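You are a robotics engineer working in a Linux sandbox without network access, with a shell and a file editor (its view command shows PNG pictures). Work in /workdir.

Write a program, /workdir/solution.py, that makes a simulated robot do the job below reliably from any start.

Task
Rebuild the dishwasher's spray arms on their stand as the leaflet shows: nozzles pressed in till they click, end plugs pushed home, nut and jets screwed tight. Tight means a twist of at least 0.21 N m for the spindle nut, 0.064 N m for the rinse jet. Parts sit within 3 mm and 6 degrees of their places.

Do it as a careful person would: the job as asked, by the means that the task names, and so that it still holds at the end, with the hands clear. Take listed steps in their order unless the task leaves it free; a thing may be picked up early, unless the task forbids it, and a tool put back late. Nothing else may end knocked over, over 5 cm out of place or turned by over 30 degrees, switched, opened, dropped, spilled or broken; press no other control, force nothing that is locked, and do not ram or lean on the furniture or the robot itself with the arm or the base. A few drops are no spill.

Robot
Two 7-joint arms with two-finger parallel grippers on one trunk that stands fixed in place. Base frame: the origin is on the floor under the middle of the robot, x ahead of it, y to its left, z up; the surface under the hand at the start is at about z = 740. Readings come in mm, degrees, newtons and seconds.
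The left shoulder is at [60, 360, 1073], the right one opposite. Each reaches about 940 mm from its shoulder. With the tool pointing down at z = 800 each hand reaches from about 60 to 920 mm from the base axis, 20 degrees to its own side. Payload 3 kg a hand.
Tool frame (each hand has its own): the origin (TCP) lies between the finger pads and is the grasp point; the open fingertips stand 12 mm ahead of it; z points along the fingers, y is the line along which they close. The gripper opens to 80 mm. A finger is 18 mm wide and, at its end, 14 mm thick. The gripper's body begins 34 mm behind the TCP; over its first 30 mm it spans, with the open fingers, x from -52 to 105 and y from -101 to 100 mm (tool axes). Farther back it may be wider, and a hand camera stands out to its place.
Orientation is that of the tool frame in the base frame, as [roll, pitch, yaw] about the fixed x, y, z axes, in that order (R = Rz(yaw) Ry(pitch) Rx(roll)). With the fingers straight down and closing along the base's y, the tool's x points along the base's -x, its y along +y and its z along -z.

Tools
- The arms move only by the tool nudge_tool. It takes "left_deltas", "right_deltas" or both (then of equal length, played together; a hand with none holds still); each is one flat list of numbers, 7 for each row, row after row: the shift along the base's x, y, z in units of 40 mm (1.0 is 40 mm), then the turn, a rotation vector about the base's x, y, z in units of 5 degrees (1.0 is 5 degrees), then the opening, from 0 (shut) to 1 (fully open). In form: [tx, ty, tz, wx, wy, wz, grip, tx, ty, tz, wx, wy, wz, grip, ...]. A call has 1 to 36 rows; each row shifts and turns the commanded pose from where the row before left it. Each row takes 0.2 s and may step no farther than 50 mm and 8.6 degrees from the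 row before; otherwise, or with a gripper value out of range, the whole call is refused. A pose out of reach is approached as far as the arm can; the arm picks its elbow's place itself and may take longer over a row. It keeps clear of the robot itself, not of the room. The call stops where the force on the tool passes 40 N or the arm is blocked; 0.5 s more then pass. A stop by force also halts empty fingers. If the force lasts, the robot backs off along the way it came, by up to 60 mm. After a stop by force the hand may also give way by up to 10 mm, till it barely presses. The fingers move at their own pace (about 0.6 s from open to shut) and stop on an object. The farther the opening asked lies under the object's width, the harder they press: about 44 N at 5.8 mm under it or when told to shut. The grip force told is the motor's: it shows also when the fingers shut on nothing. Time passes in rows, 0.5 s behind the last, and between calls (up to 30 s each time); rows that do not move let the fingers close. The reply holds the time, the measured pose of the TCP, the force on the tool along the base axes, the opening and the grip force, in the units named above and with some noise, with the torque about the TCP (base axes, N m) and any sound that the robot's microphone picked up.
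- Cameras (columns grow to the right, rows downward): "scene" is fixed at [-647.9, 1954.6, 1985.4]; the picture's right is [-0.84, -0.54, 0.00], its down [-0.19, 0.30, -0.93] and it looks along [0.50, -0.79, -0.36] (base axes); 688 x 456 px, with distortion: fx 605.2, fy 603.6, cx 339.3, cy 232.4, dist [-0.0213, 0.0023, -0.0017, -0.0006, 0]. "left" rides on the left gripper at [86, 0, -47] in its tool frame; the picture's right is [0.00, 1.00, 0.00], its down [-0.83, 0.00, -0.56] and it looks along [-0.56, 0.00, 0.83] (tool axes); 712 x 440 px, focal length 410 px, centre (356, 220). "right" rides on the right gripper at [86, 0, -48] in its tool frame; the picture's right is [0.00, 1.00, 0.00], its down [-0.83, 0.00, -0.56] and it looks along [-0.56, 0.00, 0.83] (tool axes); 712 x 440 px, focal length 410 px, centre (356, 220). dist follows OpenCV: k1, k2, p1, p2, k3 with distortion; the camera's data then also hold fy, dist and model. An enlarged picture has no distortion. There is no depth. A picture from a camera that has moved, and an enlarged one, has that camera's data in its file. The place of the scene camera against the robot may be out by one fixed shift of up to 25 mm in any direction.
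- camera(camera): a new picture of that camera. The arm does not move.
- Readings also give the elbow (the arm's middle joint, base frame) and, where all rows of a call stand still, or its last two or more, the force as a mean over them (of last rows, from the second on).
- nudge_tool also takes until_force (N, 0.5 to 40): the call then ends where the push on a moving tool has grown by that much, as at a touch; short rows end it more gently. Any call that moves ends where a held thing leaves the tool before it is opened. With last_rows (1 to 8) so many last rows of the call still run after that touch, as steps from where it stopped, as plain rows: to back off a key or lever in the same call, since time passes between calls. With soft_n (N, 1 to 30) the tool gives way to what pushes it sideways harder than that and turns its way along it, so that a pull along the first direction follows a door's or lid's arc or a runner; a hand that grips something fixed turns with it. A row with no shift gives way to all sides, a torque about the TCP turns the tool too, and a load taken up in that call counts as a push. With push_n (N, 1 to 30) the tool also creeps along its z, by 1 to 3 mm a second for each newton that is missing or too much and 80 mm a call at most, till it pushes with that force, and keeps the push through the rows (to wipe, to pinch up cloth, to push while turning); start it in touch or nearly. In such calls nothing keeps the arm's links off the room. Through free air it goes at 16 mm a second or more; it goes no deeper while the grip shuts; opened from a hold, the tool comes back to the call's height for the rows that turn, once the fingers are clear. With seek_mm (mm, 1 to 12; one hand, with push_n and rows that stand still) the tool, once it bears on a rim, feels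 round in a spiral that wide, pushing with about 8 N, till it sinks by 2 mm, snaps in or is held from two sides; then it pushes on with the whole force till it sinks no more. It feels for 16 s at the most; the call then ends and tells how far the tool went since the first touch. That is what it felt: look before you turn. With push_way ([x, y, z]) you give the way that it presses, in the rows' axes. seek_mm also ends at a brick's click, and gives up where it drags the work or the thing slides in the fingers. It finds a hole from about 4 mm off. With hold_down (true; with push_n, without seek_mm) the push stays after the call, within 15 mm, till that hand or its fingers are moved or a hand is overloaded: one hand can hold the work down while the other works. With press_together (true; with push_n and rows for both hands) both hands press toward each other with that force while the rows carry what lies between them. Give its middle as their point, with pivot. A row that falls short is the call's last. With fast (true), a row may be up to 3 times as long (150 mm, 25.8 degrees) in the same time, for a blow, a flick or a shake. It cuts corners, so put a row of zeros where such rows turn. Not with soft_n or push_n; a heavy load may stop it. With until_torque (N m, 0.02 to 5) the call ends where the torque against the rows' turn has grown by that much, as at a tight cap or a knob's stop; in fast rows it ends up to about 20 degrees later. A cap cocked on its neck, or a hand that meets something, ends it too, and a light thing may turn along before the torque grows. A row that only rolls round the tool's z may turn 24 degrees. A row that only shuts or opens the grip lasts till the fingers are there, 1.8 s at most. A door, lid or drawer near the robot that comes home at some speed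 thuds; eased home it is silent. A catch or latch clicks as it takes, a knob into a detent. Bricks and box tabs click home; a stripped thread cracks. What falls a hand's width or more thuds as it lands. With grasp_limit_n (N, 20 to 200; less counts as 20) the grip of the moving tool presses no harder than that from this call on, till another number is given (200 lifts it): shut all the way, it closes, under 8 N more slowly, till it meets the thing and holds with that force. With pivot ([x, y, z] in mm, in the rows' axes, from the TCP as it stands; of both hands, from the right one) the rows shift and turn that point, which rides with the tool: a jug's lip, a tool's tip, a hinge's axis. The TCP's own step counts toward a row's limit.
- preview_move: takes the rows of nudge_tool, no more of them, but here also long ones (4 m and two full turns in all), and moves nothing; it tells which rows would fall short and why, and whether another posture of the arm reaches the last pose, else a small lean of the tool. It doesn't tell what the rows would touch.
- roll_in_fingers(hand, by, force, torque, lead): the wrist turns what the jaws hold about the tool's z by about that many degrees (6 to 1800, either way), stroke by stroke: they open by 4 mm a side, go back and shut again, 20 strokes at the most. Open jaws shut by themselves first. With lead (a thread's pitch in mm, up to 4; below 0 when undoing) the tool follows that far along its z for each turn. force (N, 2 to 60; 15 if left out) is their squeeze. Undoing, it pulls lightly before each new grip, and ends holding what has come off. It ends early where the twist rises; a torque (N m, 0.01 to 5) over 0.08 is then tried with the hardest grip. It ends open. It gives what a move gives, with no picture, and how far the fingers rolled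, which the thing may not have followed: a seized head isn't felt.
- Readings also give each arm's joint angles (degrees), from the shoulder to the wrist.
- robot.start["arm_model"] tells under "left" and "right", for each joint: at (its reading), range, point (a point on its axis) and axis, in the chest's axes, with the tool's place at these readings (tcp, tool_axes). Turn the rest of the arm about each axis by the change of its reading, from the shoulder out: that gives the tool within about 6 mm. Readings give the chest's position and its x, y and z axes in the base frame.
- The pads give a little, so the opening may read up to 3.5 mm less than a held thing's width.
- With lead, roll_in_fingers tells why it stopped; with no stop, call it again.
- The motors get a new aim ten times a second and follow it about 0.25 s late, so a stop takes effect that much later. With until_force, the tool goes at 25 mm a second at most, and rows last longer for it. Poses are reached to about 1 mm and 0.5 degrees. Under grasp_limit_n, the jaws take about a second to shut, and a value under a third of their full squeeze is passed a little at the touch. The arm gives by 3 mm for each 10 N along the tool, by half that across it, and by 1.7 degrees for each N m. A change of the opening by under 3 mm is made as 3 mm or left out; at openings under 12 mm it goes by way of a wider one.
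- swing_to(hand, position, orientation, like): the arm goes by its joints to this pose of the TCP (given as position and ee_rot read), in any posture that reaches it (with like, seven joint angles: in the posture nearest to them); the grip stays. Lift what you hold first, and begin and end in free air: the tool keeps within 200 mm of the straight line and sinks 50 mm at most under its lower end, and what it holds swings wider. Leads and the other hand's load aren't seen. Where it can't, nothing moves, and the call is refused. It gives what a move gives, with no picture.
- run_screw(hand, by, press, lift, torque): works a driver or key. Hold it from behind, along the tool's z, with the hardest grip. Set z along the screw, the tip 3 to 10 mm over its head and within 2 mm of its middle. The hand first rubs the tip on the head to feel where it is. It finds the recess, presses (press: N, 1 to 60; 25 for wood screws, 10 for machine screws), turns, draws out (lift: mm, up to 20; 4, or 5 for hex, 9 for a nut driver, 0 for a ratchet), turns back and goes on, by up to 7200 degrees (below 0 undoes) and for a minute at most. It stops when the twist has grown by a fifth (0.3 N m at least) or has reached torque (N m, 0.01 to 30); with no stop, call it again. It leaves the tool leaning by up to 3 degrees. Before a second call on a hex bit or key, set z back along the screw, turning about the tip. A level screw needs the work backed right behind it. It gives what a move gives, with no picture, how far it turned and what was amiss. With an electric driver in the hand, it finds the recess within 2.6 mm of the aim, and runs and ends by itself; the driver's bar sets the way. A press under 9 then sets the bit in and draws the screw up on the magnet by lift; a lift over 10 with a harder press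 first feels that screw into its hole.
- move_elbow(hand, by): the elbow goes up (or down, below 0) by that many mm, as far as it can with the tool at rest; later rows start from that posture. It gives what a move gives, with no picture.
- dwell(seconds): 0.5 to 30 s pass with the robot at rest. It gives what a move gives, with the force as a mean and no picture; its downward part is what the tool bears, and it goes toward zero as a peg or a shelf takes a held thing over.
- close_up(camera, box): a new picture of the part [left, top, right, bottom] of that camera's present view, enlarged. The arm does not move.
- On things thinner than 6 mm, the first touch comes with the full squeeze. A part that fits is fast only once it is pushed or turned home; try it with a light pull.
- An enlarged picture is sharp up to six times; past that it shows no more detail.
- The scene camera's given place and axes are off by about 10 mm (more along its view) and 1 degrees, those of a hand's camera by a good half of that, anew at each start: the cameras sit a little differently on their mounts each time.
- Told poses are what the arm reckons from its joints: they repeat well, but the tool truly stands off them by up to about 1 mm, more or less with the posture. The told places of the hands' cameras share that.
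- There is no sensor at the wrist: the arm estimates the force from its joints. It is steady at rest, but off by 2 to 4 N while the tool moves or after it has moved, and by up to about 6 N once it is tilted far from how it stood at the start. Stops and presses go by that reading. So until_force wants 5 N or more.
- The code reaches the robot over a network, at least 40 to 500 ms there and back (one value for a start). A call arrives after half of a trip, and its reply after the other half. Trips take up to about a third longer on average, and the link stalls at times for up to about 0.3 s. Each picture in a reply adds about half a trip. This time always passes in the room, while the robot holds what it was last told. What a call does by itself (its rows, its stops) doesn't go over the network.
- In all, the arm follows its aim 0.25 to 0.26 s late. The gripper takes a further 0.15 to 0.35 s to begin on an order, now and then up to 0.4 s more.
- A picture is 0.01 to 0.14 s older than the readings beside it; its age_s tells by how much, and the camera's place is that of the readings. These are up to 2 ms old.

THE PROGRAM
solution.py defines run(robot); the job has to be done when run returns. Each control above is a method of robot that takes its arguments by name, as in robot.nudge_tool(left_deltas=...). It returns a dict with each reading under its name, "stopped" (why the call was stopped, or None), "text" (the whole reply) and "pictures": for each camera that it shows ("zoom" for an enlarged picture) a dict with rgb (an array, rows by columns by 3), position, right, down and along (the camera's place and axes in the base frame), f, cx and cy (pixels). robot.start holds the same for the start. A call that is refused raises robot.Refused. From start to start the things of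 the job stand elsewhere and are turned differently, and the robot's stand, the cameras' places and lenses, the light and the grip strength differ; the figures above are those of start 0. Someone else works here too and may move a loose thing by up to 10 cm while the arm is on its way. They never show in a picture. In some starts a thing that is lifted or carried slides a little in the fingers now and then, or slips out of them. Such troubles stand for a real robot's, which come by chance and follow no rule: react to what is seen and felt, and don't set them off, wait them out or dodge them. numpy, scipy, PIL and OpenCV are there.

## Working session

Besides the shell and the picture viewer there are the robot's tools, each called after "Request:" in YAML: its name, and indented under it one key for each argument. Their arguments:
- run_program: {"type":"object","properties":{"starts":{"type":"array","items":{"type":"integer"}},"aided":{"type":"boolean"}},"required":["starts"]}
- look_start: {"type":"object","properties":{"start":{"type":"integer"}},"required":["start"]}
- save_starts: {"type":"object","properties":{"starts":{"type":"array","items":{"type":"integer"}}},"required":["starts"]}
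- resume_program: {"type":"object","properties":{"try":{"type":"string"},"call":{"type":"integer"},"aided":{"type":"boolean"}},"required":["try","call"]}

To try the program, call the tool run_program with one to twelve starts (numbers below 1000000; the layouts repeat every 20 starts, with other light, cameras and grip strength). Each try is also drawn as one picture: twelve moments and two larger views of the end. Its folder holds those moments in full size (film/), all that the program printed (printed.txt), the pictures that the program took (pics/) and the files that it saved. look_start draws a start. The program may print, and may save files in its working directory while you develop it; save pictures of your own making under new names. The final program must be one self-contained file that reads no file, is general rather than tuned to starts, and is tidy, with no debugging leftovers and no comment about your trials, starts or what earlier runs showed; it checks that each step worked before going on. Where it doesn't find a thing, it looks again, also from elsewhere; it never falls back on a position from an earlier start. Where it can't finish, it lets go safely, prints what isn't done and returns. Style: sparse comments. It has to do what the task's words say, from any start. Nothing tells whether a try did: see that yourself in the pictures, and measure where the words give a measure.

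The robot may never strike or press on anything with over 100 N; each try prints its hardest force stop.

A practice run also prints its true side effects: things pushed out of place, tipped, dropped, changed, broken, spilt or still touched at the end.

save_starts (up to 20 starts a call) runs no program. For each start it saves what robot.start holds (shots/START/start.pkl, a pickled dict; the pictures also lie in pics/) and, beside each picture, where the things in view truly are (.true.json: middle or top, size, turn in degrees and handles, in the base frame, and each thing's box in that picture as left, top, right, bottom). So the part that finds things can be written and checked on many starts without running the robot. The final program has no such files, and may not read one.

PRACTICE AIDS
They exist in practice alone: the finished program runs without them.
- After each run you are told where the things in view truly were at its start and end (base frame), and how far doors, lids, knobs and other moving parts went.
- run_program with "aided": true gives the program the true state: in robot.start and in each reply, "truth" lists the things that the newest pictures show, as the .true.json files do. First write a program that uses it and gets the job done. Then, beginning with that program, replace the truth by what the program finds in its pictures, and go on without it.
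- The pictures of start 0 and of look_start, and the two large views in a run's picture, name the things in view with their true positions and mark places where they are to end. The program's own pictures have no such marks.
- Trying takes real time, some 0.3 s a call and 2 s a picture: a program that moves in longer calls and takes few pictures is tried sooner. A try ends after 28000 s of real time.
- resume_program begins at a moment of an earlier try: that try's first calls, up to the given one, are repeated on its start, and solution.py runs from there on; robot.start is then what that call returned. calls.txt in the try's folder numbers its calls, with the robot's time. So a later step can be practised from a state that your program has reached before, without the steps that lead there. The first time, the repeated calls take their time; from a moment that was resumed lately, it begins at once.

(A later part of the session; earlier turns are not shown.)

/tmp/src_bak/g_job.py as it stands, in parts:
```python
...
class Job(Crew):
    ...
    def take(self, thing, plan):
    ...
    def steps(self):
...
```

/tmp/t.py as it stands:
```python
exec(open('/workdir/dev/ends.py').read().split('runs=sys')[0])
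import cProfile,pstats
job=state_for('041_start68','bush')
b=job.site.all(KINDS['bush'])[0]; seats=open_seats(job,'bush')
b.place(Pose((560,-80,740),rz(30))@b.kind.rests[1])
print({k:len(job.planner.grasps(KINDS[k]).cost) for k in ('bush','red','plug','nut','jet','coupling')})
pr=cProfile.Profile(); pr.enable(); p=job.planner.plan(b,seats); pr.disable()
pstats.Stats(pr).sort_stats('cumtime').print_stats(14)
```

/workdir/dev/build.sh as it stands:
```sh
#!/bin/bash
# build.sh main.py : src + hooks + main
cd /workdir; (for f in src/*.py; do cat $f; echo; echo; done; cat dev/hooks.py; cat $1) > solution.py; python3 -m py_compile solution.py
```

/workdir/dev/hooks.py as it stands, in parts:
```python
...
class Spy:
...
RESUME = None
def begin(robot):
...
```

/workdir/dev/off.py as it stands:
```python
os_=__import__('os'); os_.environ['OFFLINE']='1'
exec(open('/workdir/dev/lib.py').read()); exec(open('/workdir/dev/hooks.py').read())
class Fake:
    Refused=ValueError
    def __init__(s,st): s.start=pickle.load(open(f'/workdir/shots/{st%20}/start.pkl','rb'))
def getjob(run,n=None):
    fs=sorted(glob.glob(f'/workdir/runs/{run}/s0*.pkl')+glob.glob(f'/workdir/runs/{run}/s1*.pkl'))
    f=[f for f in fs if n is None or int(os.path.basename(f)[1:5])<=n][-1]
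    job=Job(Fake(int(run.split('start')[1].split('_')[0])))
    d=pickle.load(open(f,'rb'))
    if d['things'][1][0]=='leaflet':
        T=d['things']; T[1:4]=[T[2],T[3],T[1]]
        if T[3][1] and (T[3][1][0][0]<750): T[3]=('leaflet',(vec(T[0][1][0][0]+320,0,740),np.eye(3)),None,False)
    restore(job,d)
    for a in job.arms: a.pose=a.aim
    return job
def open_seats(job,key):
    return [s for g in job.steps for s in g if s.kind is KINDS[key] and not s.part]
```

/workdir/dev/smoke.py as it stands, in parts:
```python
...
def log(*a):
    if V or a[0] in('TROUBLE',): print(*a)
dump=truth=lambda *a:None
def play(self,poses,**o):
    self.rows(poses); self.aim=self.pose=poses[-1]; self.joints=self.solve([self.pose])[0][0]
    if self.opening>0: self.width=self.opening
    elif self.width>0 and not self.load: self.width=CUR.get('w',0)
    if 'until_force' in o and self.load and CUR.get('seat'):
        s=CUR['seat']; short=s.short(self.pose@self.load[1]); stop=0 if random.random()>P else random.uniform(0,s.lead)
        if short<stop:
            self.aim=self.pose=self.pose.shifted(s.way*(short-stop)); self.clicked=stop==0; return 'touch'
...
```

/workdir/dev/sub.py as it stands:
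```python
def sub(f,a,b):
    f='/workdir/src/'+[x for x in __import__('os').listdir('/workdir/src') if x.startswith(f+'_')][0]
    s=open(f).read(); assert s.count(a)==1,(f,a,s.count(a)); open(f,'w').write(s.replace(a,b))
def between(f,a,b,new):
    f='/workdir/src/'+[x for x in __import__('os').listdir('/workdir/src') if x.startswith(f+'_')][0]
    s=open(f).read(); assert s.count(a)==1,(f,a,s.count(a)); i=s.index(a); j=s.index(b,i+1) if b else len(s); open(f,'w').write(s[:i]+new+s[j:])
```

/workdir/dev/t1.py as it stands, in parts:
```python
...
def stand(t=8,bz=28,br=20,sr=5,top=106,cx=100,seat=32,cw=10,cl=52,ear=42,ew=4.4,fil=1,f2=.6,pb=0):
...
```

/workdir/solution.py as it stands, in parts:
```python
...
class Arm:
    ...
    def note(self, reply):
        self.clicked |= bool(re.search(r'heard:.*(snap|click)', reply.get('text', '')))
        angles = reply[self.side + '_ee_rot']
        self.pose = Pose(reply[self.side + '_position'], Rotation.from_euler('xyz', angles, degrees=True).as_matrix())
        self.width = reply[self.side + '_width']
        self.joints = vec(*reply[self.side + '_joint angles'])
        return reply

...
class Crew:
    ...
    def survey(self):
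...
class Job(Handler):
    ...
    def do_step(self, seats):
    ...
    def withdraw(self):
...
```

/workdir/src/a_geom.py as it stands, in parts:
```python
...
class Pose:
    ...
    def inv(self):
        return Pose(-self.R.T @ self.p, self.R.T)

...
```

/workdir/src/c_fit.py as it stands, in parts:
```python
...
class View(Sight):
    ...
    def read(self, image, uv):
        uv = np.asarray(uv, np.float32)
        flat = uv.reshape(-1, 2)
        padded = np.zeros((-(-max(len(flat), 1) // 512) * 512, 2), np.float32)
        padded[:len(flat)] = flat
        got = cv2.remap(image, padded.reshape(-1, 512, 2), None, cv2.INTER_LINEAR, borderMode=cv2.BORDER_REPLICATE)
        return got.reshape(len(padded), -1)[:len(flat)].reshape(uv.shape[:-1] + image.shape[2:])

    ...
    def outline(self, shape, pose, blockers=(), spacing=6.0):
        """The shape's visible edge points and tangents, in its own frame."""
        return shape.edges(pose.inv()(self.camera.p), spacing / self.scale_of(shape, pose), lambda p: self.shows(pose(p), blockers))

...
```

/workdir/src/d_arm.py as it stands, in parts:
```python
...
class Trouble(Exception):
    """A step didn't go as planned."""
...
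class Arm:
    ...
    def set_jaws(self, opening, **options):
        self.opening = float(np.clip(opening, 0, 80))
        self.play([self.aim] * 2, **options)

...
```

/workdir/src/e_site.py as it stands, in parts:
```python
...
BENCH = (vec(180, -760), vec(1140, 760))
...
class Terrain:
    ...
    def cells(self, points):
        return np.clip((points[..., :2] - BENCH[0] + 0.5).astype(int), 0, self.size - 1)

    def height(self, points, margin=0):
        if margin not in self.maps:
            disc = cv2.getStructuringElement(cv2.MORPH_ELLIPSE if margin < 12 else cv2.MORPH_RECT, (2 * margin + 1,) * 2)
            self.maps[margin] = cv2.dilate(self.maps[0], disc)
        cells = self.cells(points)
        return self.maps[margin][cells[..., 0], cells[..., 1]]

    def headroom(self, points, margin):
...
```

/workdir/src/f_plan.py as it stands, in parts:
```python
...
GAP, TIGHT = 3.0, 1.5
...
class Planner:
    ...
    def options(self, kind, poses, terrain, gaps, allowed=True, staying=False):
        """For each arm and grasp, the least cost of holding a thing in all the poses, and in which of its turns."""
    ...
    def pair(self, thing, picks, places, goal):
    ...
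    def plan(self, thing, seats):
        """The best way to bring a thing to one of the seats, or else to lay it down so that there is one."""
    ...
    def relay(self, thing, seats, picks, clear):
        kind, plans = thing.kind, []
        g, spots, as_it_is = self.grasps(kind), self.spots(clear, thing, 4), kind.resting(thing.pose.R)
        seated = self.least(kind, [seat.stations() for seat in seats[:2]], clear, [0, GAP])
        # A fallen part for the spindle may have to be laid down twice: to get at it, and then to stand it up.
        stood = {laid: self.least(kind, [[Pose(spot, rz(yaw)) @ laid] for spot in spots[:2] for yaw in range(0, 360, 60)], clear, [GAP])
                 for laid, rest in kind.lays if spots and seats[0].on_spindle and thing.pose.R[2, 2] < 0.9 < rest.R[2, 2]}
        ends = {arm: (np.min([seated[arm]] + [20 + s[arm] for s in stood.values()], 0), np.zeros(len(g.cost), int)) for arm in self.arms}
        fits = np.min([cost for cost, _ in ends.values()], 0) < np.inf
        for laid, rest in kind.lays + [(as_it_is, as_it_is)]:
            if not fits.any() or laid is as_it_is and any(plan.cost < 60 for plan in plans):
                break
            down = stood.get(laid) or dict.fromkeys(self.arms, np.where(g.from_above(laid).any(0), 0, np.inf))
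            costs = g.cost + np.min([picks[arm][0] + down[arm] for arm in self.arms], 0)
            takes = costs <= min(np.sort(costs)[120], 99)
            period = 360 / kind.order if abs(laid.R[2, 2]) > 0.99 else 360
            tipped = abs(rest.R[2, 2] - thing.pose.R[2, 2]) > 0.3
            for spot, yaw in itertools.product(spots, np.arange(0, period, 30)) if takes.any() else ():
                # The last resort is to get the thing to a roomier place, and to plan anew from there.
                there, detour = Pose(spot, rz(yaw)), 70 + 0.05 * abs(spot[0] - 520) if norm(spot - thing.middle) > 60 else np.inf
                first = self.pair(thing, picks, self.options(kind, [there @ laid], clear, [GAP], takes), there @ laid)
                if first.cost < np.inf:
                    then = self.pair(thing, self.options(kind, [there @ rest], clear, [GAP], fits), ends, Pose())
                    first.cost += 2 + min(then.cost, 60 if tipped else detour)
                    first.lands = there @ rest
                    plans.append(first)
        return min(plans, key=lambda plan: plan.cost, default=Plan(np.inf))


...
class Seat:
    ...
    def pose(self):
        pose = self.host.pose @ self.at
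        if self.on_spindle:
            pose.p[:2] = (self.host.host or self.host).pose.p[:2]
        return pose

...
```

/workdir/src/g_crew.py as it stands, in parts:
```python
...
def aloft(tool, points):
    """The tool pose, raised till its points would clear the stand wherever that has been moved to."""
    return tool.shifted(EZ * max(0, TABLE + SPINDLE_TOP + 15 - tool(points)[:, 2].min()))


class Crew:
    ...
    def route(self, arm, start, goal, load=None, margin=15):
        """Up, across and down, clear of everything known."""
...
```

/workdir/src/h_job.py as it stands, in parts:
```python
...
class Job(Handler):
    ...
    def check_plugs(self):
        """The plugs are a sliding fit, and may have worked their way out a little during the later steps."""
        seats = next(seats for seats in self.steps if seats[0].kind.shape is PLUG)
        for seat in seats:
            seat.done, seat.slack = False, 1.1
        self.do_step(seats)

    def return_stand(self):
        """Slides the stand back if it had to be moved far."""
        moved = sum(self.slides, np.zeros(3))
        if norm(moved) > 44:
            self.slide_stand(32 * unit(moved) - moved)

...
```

```bash
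cd /workdir; cat > /tmp/e.py <<'EOF'
exec(open('/workdir/dev/sub.py').read())
sub('e',"        return np.clip((points[..., :2] - BENCH[0] + 0.5).astype(int), 0, self.size - 1)",
"        return tuple(np.clip(points[..., k] + float(0.5 - BENCH[0][k]), 0, int(self.size[k]) - 1).astype(int) for k in (0, 1))")
sub('e','''        cells = self.cells(points)
        return self.maps[margin][cells[..., 0], cells[..., 1]]
''','''        i, j = self.cells(points)
        return self.maps[margin].take(i * self.size[1] + j)
''')
sub('f','''                    then = self.pair(thing, self.options(kind, [there @ rest], clear, [GAP], fits), ends, Pose())
''','''                    then = self.pair(thing, self.options(kind, [there @ rest], clear, [GAP], fits), ends, Pose())
''')
sub('f',"        fits = np.min([cost for cost, _ in ends.values()], 0) < np.inf\n","        fits = g.cost + np.min([cost for cost, _ in ends.values()], 0) < (25 if stood else np.inf)\n") if 0 else None
EOF
python3 /tmp/e.py; grep -n "cells(" src/*.py; OMP_NUM_THREADS=1 timeout 500 python3 /tmp/t.py | cut -c1-150 | head -18
```

```text
src/e_site.py:52:            (i0, j0), (i1, j1) = self.cells(cloud.min(0) - 2), self.cells(cloud.max(0) + 2)
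src/e_site.py:57:    def cells(self, points):
src/e_site.py:64:        i, j = self.cells(points)
{'bush': 14264, 'red': 18952, 'plug': 20376, 'nut': 7216, 'jet': 15448, 'coupling': 16464}
         6871202 function calls in 61.998 seconds

   Ordered by: cumulative time
   List reduced from 253 to 14 due to restriction <14>

   ncalls  tottime  percall  cumtime  percall filename:lineno(function)
        1    0.000    0.000   61.998   61.998 /workdir/src/f_plan.py:176(plan)
      209    0.402    0.002   61.789    0.296 /workdir/src/f_plan.py:103(options)
        1    0.006    0.006   60.787   60.787 /workdir/src/f_plan.py:205(relay)
      209    3.084    0.015   54.238    0.260 /workdir/src/f_plan.py:90(crowding)
     5759    6.826    0.001   38.111    0.007 /workdir/src/e_site.py:67(headroom)
     5762    2.819    0.000   29.960    0.005 /workdir/src/e_site.py:60(height)
        3    0.000    0.000   16.576    5.525 /workdir/src/f_plan.py:200(least)
     5762   13.640    0.002   13.640    0.002 {method 'take' of 'numpy.ndarray' objects}
     5840    0.071    0.000   13.410    0.002 /workdir/src/e_site.py:57(cells)
    17520    4.072    0.000   13.339    0.001 /workdir/src/e_site.py:58(<genexpr>)
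     5757    5.889    0.001   12.300    0.002 /workdir/src/f_plan.py:56(placed)
```

```bash
cd /workdir; cat > /tmp/e.py <<'EOF'
exec(open('/workdir/dev/sub.py').read())
between('f',"        ends = {arm: (np.min([seated[arm]]","            down = stood.get(",'''        for laid, rest in kind.lays + [(as_it_is, as_it_is)]:
            further = list(stood.values()) * bool(rest.R[2, 2] < 0.9)
            ends = {arm: (np.min([seated[arm]] + [20 + s[arm] for s in further], 0), np.zeros(len(g.cost), int)) for arm in self.arms}
            fits = np.min([cost for cost, _ in ends.values()], 0) < np.inf
            if not fits.any() or any(plan.cost < (60 if laid is as_it_is else 22 * bool(further)) for plan in plans):
                break
''')
EOF
python3 /tmp/e.py; sed -n '/def least/,/^HOME/p' src/f_plan.py
R=041_start65,041_start66,041_start68,041_start69,041_start72,041_start73
export OMP_NUM_THREADS=1 OPENBLAS_NUM_THREADS=1
(N=6 timeout 1500 python3 dev/ends.py $R bush > /tmp/a.txt 2>&1 &  N=6 timeout 1500 python3 dev/ends.py $R ring nut plug > /tmp/b.txt 2>&1; wait); cat /tmp/a.txt /tmp/b.txt
```

```text
    def least(self, kind, tries, terrain, gaps):
        """For each arm and grasp, the least cost of holding a thing in one of the lists of poses."""
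        options = [self.options(kind, poses, terrain, gaps) for poses in tries]
        return {arm: np.min([o[arm][0] for o in options], 0) for arm in self.arms}

    def relay(self, thing, seats, picks, clear):
        kind, plans = thing.kind, []
        g, spots, as_it_is = self.grasps(kind), self.spots(clear, thing, 4), kind.resting(thing.pose.R)
        seated = self.least(kind, [seat.stations() for seat in seats[:2]], clear, [0, GAP])
        # A fallen part for the spindle may have to be laid down twice: to get at it, and then to stand it up.
        stood = {laid: self.least(kind, [[Pose(spot, rz(yaw)) @ laid] for spot in spots[:2] for yaw in range(0, 360, 60)], clear, [GAP])
                 for laid, rest in kind.lays if spots and seats[0].on_spindle and thing.pose.R[2, 2] < 0.9 < rest.R[2, 2]}
        for laid, rest in kind.lays + [(as_it_is, as_it_is)]:
            further = list(stood.values()) * bool(rest.R[2, 2] < 0.9)
            ends = {arm: (np.min([seated[arm]] + [20 + s[arm] for s in further], 0), np.zeros(len(g.cost), int)) for arm in self.arms}
            fits = np.min([cost for cost, _ in ends.values()], 0) < np.inf
            if not fits.any() or any(plan.cost < (60 if laid is as_it_is else 22 * bool(further)) for plan in plans):
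                break
            down = stood.get(laid) or dict.fromkeys(self.arms, np.where(g.from_above(laid).any(0), 0, np.inf))
            costs = g.cost + np.min([picks[arm][0] + down[arm] for arm in self.arms], 0)
            takes = costs <= min(np.sort(costs)[120], 99)
            period = 360 / kind.order if abs(laid.R[2, 2]) > 0.99 else 360
            tipped = abs(rest.R[2, 2] - thing.pose.R[2, 2]) > 0.3
            for spot, yaw in itertools.product(spots, np.arange(0, period, 30)) if takes.any() else ():
                # The last resort is to get the thing to a roomier place, and to plan anew from there.
                there, detour = Pose(spot, rz(yaw)), 70 + 0.05 * abs(spot[0] - 520) if norm(spot - thing.middle) > 60 else np.inf
                first = self.pair(thing, picks, self.options(kind, [there @ laid], clear, [GAP], takes), there @ laid)
                if first.cost < np.inf:
                    then = self.pair(thing, self.options(kind, [there @ rest], clear, [GAP], fits), ends, Pose())
                    first.cost += 2 + min(then.cost, 60 if tipped else detour)
                    first.lands = there @ rest
                    plans.append(first)
        return min(plans, key=lambda plan: plan.cost, default=Plan(np.inf))


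HOME = 2.2
bush 0 [0. 0. 1.] F F F F F F
bush 1 [-0.89  0.   -0.45] rF rrF rrF rF rF rF
bush 2 [ 0.  0. -1.] rrF rrF rrF rrF rrF rrF
ring 0 [0. 0. 1.] s25F s25F F s25F F F
ring 1 [-1.  0.  0.] rF X!(68:580,-138,740,-161 rel -94,-186) F rrF rF rF
nut 0 [0. 0. 1.] F F F X!(69:549,-87,749,-185 rel -42,40) F F
nut 1 [-1.  0.  0.] F F X!(69:653,-59,749,-115 rel 32,-40) rF rF rF
nut 2 [ 0.  0. -1.] rF X!(69:603,22,749,-187 rel 80,42) rF rF rrF rF
plug 0 [0. 0. 1.] rF rF rrF rF rF rF
plug 1 [-1.  0.  0.] F F rF rF F F
plug 2 [-0.97  0.   -0.22] F F F F rF F
plug 3 [0. 1. 0.] rrF rrF rrrrF rrrrrr!(65:705,117,760,-92 rel 202,58) rrrF rrrrrF
```

```bash
cd /workdir; cat dev/res.py; grep -n "'chest position'\|robot.start" src/*.py | cut -c1-150; tail -3 runs/042_start79/calls.txt
```

```text
import sys,glob,pickle,base64,os,subprocess
run,n,main=sys.argv[1],int(sys.argv[2]),sys.argv[3]
d=pickle.load(open(sorted(glob.glob(f'/workdir/runs/{run}/s{n:04d}_*.pkl'))[0],'rb'))
if 'start' not in d:
    st=pickle.load(open(f"/workdir/shots/{int(run.split('start')[1].split('_')[0])}/start.pkl",'rb')); d['start']={k:v for k,v in st.items() if k not in('pictures','truth')}
subprocess.run(['/workdir/dev/build.sh',main])
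open('/workdir/solution.py','a').write(f"import base64\nRESUME = pickle.loads(base64.b64decode({base64.b64encode(pickle.dumps(d))!r}))\n")
src/d_arm.py:29:        model, chest = robot.start['arm_model'][side], vec(*robot.start['chest position'])
src/d_arm.py:35:        self.note(robot.start)
498 824.2 s nudge_tool
499 830.3 s nudge_tool
500 832.2 s move_elbow
```

Request:
save_starts:
  starts: [79]

```text
shots/79: start.pkl, pics/000_scene.true.json, pics/000_right.true.json, pics/000_left.true.json
```

```bash
cd /workdir; cat > dev/m6.py <<'EOF'
def run(robot):
    spy = Spy(robot); spy.start = START
    job = Job(spy)
    for a in job.arms: a.note(robot.start); a.aim = a.pose
    try:
        job.survey(); dump(job, 'survey')
        for seats in job.steps[:2]: job.do_step(seats)
    except Exception:
        log(traceback.format_exc())
    dump(job, 'end')
    job.withdraw()
    log('UNDONE', [seat.kind.name for seats in job.steps for seat in seats if not seat.done])
EOF
dev/build.sh dev/m6.py; python3 - <<'EOF'
import pickle,base64
st=pickle.load(open('/workdir/shots/79/start.pkl','rb')); d={k:v for k,v in st.items() if k not in('pictures','truth')}
open('/workdir/solution.py','a').write(f"import base64\nSTART = pickle.loads(base64.b64decode({base64.b64encode(pickle.dumps(d))!r}))\n")
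EOF
python3 dev/smoke.py 035_start26 2>&1 | tail -2
```

```text
rinse jet 78
[True, True, True, True, True, True, True, True, True, True, True, True, True, True, True, True]
```

Request:
resume_program:
  try: "042_start79"
  call: 62
  aided: true

```text
start 79: the program ran to its end; ended at 513 s after 168 calls; force stops 0; side effects: none; picture: runs/044_start79/film.png
truly, at the start (base frame, mm): spray arm stand middle [487.0, -52.0, 793.0], turned 17.0 degrees; bearing bush middle [402.0, -374.0, 769.0], turned -100.0 degrees; steel wash arm middle [495.0, 275.0, 774.0], turned 0.0 degrees; square coupling middle [395.0, -441.0, 775.0], turned -100.0 degrees; steel rinse arm middle [492.0, -525.0, 768.0], turned -100.0 degrees; thrust ring middle [466.0, -386.0, 764.0], turned -100.0 degrees; arm end plug middle [555.0, 161.0, 775.0], turned -94.0 degrees; arm end plug middle [623.0, 161.0, 775.0], turned -94.0 degrees; spindle nut middle [544.0, -460.0, 768.0], turned -100.0 degrees; blue wash nozzle middle [328.0, 140.0, 748.0], turned 145.0 degrees; blue wash nozzle middle [523.0, 326.0, 748.0], turned -110.0 degrees; blue wash nozzle middle [482.0, 54.0, 748.0], turned 76.0 degrees; blue wash nozzle middle [495.0, 145.0, 763.0], turned -90.0 degrees; red wash nozzle middle [338.0, 77.0, 748.0], turned -58.0 degrees; red wash nozzle middle [428.0, 318.0, 748.0], turned 91.0 degrees; rinse jet middle [633.0, -415.0, 765.0], turned -100.0 degrees
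truly, at the end (base frame, mm): spray arm stand middle [487.0, -52.0, 793.0], turned 17.0 degrees; bearing bush middle [487.0, -51.0, 779.0], turned 39.0 degrees; steel wash arm middle [487.0, -51.0, 788.0], turned 17.0 degrees; square coupling middle [395.0, -441.0, 775.0], turned -100.0 degrees; steel rinse arm middle [492.0, -525.0, 768.0], turned -100.0 degrees; thrust ring middle [466.0, -386.0, 764.0], turned -100.0 degrees; arm end plug middle [555.0, 161.0, 775.0], turned -135.0 degrees; arm end plug middle [623.0, 161.0, 775.0], turned -135.0 degrees; spindle nut middle [544.0, -460.0, 768.0], turned -100.0 degrees; blue wash nozzle middle [328.0, 140.0, 748.0], turned 145.0 degrees; blue wash nozzle middle [523.0, 326.0, 748.0], turned -110.0 degrees; blue wash nozzle middle [482.0, 54.0, 748.0], turned 76.0 degrees; blue wash nozzle middle [495.0, 145.0, 763.0], turned -90.0 degrees; red wash nozzle middle [338.0, 77.0, 748.0], turned -58.0 degrees; red wash nozzle middle [428.0, 318.0, 748.0], turned 90.0 degrees; rinse jet middle [633.0, -415.0, 765.0], turned -100.0 degrees
```

```bash
cd /workdir; grep -a "plan \|TROUBLE\|laid\|grip \|found\|inspect" runs/044_start79/log.txt | cut -c1-200 | tail -32; cat > /tmp/t.py <<'EOF'
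import glob,pickle
last=None
for f in sorted(glob.glob('/workdir/runs/044_start79/v*.pkl')):
    t=pickle.load(open(f,'rb'))['truth'] or []
    p=[(x['centre'],x['yaw'],x['tilt']) for x in t if 'plug' in x['name']]
    if p and p!=last: print(f[-9:],p); last=p
EOF
python3 /tmp/t.py
```

```text
[42 228s] found board [ 505.2 -448.9  740. ] z[0. 0. 1.] yaw 170.0 0.79
[42 228s] found board [494.7 199.9 740. ] z[0. 0. 1.] yaw 0.0 0.76
[42 228s] found leaflet [815.2 -82.2 740. ] z[0. 0. 1.] yaw -5.5 0.73
[42 228s] found blue nozzle [523.4 329.7 748.5] z[-0.33 -0.94  0.  ] yaw -109.1 0.77
[42 228s] found blue nozzle [331.1 138.2 748.5] z[-0.85  0.53  0.  ] yaw 147.9 0.69
[42 228s] found blue nozzle [494.7 145.1 760. ] z[0. 0. 1.] yaw 0.0 0.67
[42 228s] found blue nozzle [485.   53.2 748.5] z[-0.98  0.19  0.  ] yaw 169.0 0.63
[42 228s] found red nozzle [335.7  75.1 748.5] z[0.83 0.56 0.  ] yaw 34.1 0.66
[42 228s] found red nozzle [431.8 321.7 748.5] z[-0.99  0.14  0.  ] yaw 171.8 0.66
[42 228s] found end plug [554.8 161.1 760. ] z[0. 0. 1.] yaw 90.4 0.72
[42 228s] found end plug [625.4 160.9 760. ] z[0. 0. 1.] yaw 90.0 0.68
[42 228s] found thrust ring [ 465.4 -386.6  759.8] z[0. 0. 1.] yaw 0.0 0.78
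[42 228s] found rinse jet [ 622.7 -476.   760. ] z[0. 0. 1.] yaw 19.6 0.58
[42 228s] found rinse jet [ 633.5 -416.4  760. ] z[0. 0. 1.] yaw 16.8 0.58
[42 228s] found wash arm [494.6 275.  760. ] z[0. 0. 1.] yaw -0.0 0.75
[42 228s] found rinse arm [ 491.1 -525.8  760. ] z[0. 0. 1.] yaw 169.9 0.68
[42 228s] found square coupling [ 394.7 -441.3  760. ] z[0. 0. 1.] yaw 78.0 0.67
[42 228s] found bearing bush [ 541.7 -463.9  760. ] z[0. 0. 1.] yaw 0.0 0.42
[42 228s] plan bearing bush right 4.5 final [ 541.75 -463.93  760.  ] [-30.  38.] [487.4  -52.29 769.93] [-13.  38.] [ 4.74  0.   20.49] 19.2 7.0
[49 262s] found spindle nut [ 544.9 -460.4  760. ] z[0. 0. 1.] yaw 7.5 0.74
[75 315s] found bearing bush [ 501.9 -142.3  756. ] z[-0.79 -0.41 -0.45] yaw 27.2 0.75
[75 315s] plan bearing bush left 10.4 RELAY [ 501.95 -142.29  756.04] [-153.   35.] [375.   125.   771.89] [120. -34.] [-4.51  0.    2.59] 32.0 3.0
[85 362s] grip bearing bush 29.1 32.0 [ 0.32 -0.26  0.01  0.24 -0.1   0.1 ]
[89 374s] laid [ 0.41 -0.28 -0.82 -0.17  0.09  0.21] [-0.1  1.2  2.7]
[92 378s] plan bearing bush right 4.3 final [375. 125. 760.] [-30.  38.] [486.62 -52.02 769.91] [ 2. 38.] [ 3.95  0.   19.46] 19.2 7.0
[109 411s] grip bearing bush 18.2 19.2 [ 0.15 -0.04  0.07  0.03  0.21 -0.04]
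[131 445s] inspect 131 bearing bush [ 0.03  0.59 -0.06 -0.23  0.11  0.  ] -0.1 0.69
[131 445s] plan wash arm left 1.1 final [494.5 275.2 760. ] [0. 7.] [487.59 -51.76 773.95] [17.  8.] [33.76  0.   14.8 ] 36 7.0
[147 474s] grip wash arm 35.8 36 [ 0.16 -0.21 -0.11 -0.1  -0.2  -0.04]
[165 501s] inspect 165 wash arm [ 0.22 -0.13  0.35  0.08  0.14  0.03] 0.3 0.78
v0005.pkl [([555.0, 161.0, 775.0], -94.0, 90), ([623.0, 161.0, 775.0], -94.0, 90)]
v0100.pkl [([555.0, 161.0, 775.0], -93.0, 90), ([623.0, 161.0, 775.0], -93.0, 90)]
v0150.pkl [([555.0, 161.0, 775.0], -135.0, 90), ([623.0, 161.0, 775.0], -135.0, 90)]
```

```bash
cd /workdir; cat > dev/m7.py <<'EOF'
import random
RND = random.Random()
DROPPED = set()
CHANCE = {'blue nozzle': 0.25, 'red nozzle': 0.35, 'end plug': 0.5, 'rinse jet': 0.6}
_arrive = Job.arrive
def arrive(self, arm, tool):
    if arm.load and id(arm.load[0]) not in DROPPED:
        thing = arm.load[0]; DROPPED.add(id(thing))
        if RND.random() < CHANCE.get(thing.name, 1.0):
            way = self.route(arm, arm.aim, aloft(tool, arm.outline()), arm.load)
            way = [p for k, p in enumerate(way)]
            k = RND.randint(min(3, len(way)), len(way))
            arm.play(way[:k])
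            log('SABOTAGE', thing.name, k, len(way), arm.pose.p, self.stand.pose.inv()(arm.pose.p))
            arm.opening = min(80, arm.width + 12)
            arm.play([arm.aim] * 3); arm.set_jaws(0)
            raise Trouble('dropped on purpose')
    return _arrive(self, arm, tool)
Job.arrive = arrive
def run(robot):
    job = begin(robot)
    RND.seed(str(robot.start['left_position']) + str(robot.start['pictures']['left']['position']))
    try:
        if not RESUME: job.survey(); dump(job, 'survey')
        for seats in job.steps: job.do_step(seats)
        job.check_plugs(); job.return_stand()
    except Exception:
        log(traceback.format_exc())
    dump(job, 'end')
    job.withdraw()
    log('UNDONE', [seat.kind.name for seats in job.steps for seat in seats if not seat.done])
EOF
dev/build.sh dev/m7.py
```

```text
(no output)
```

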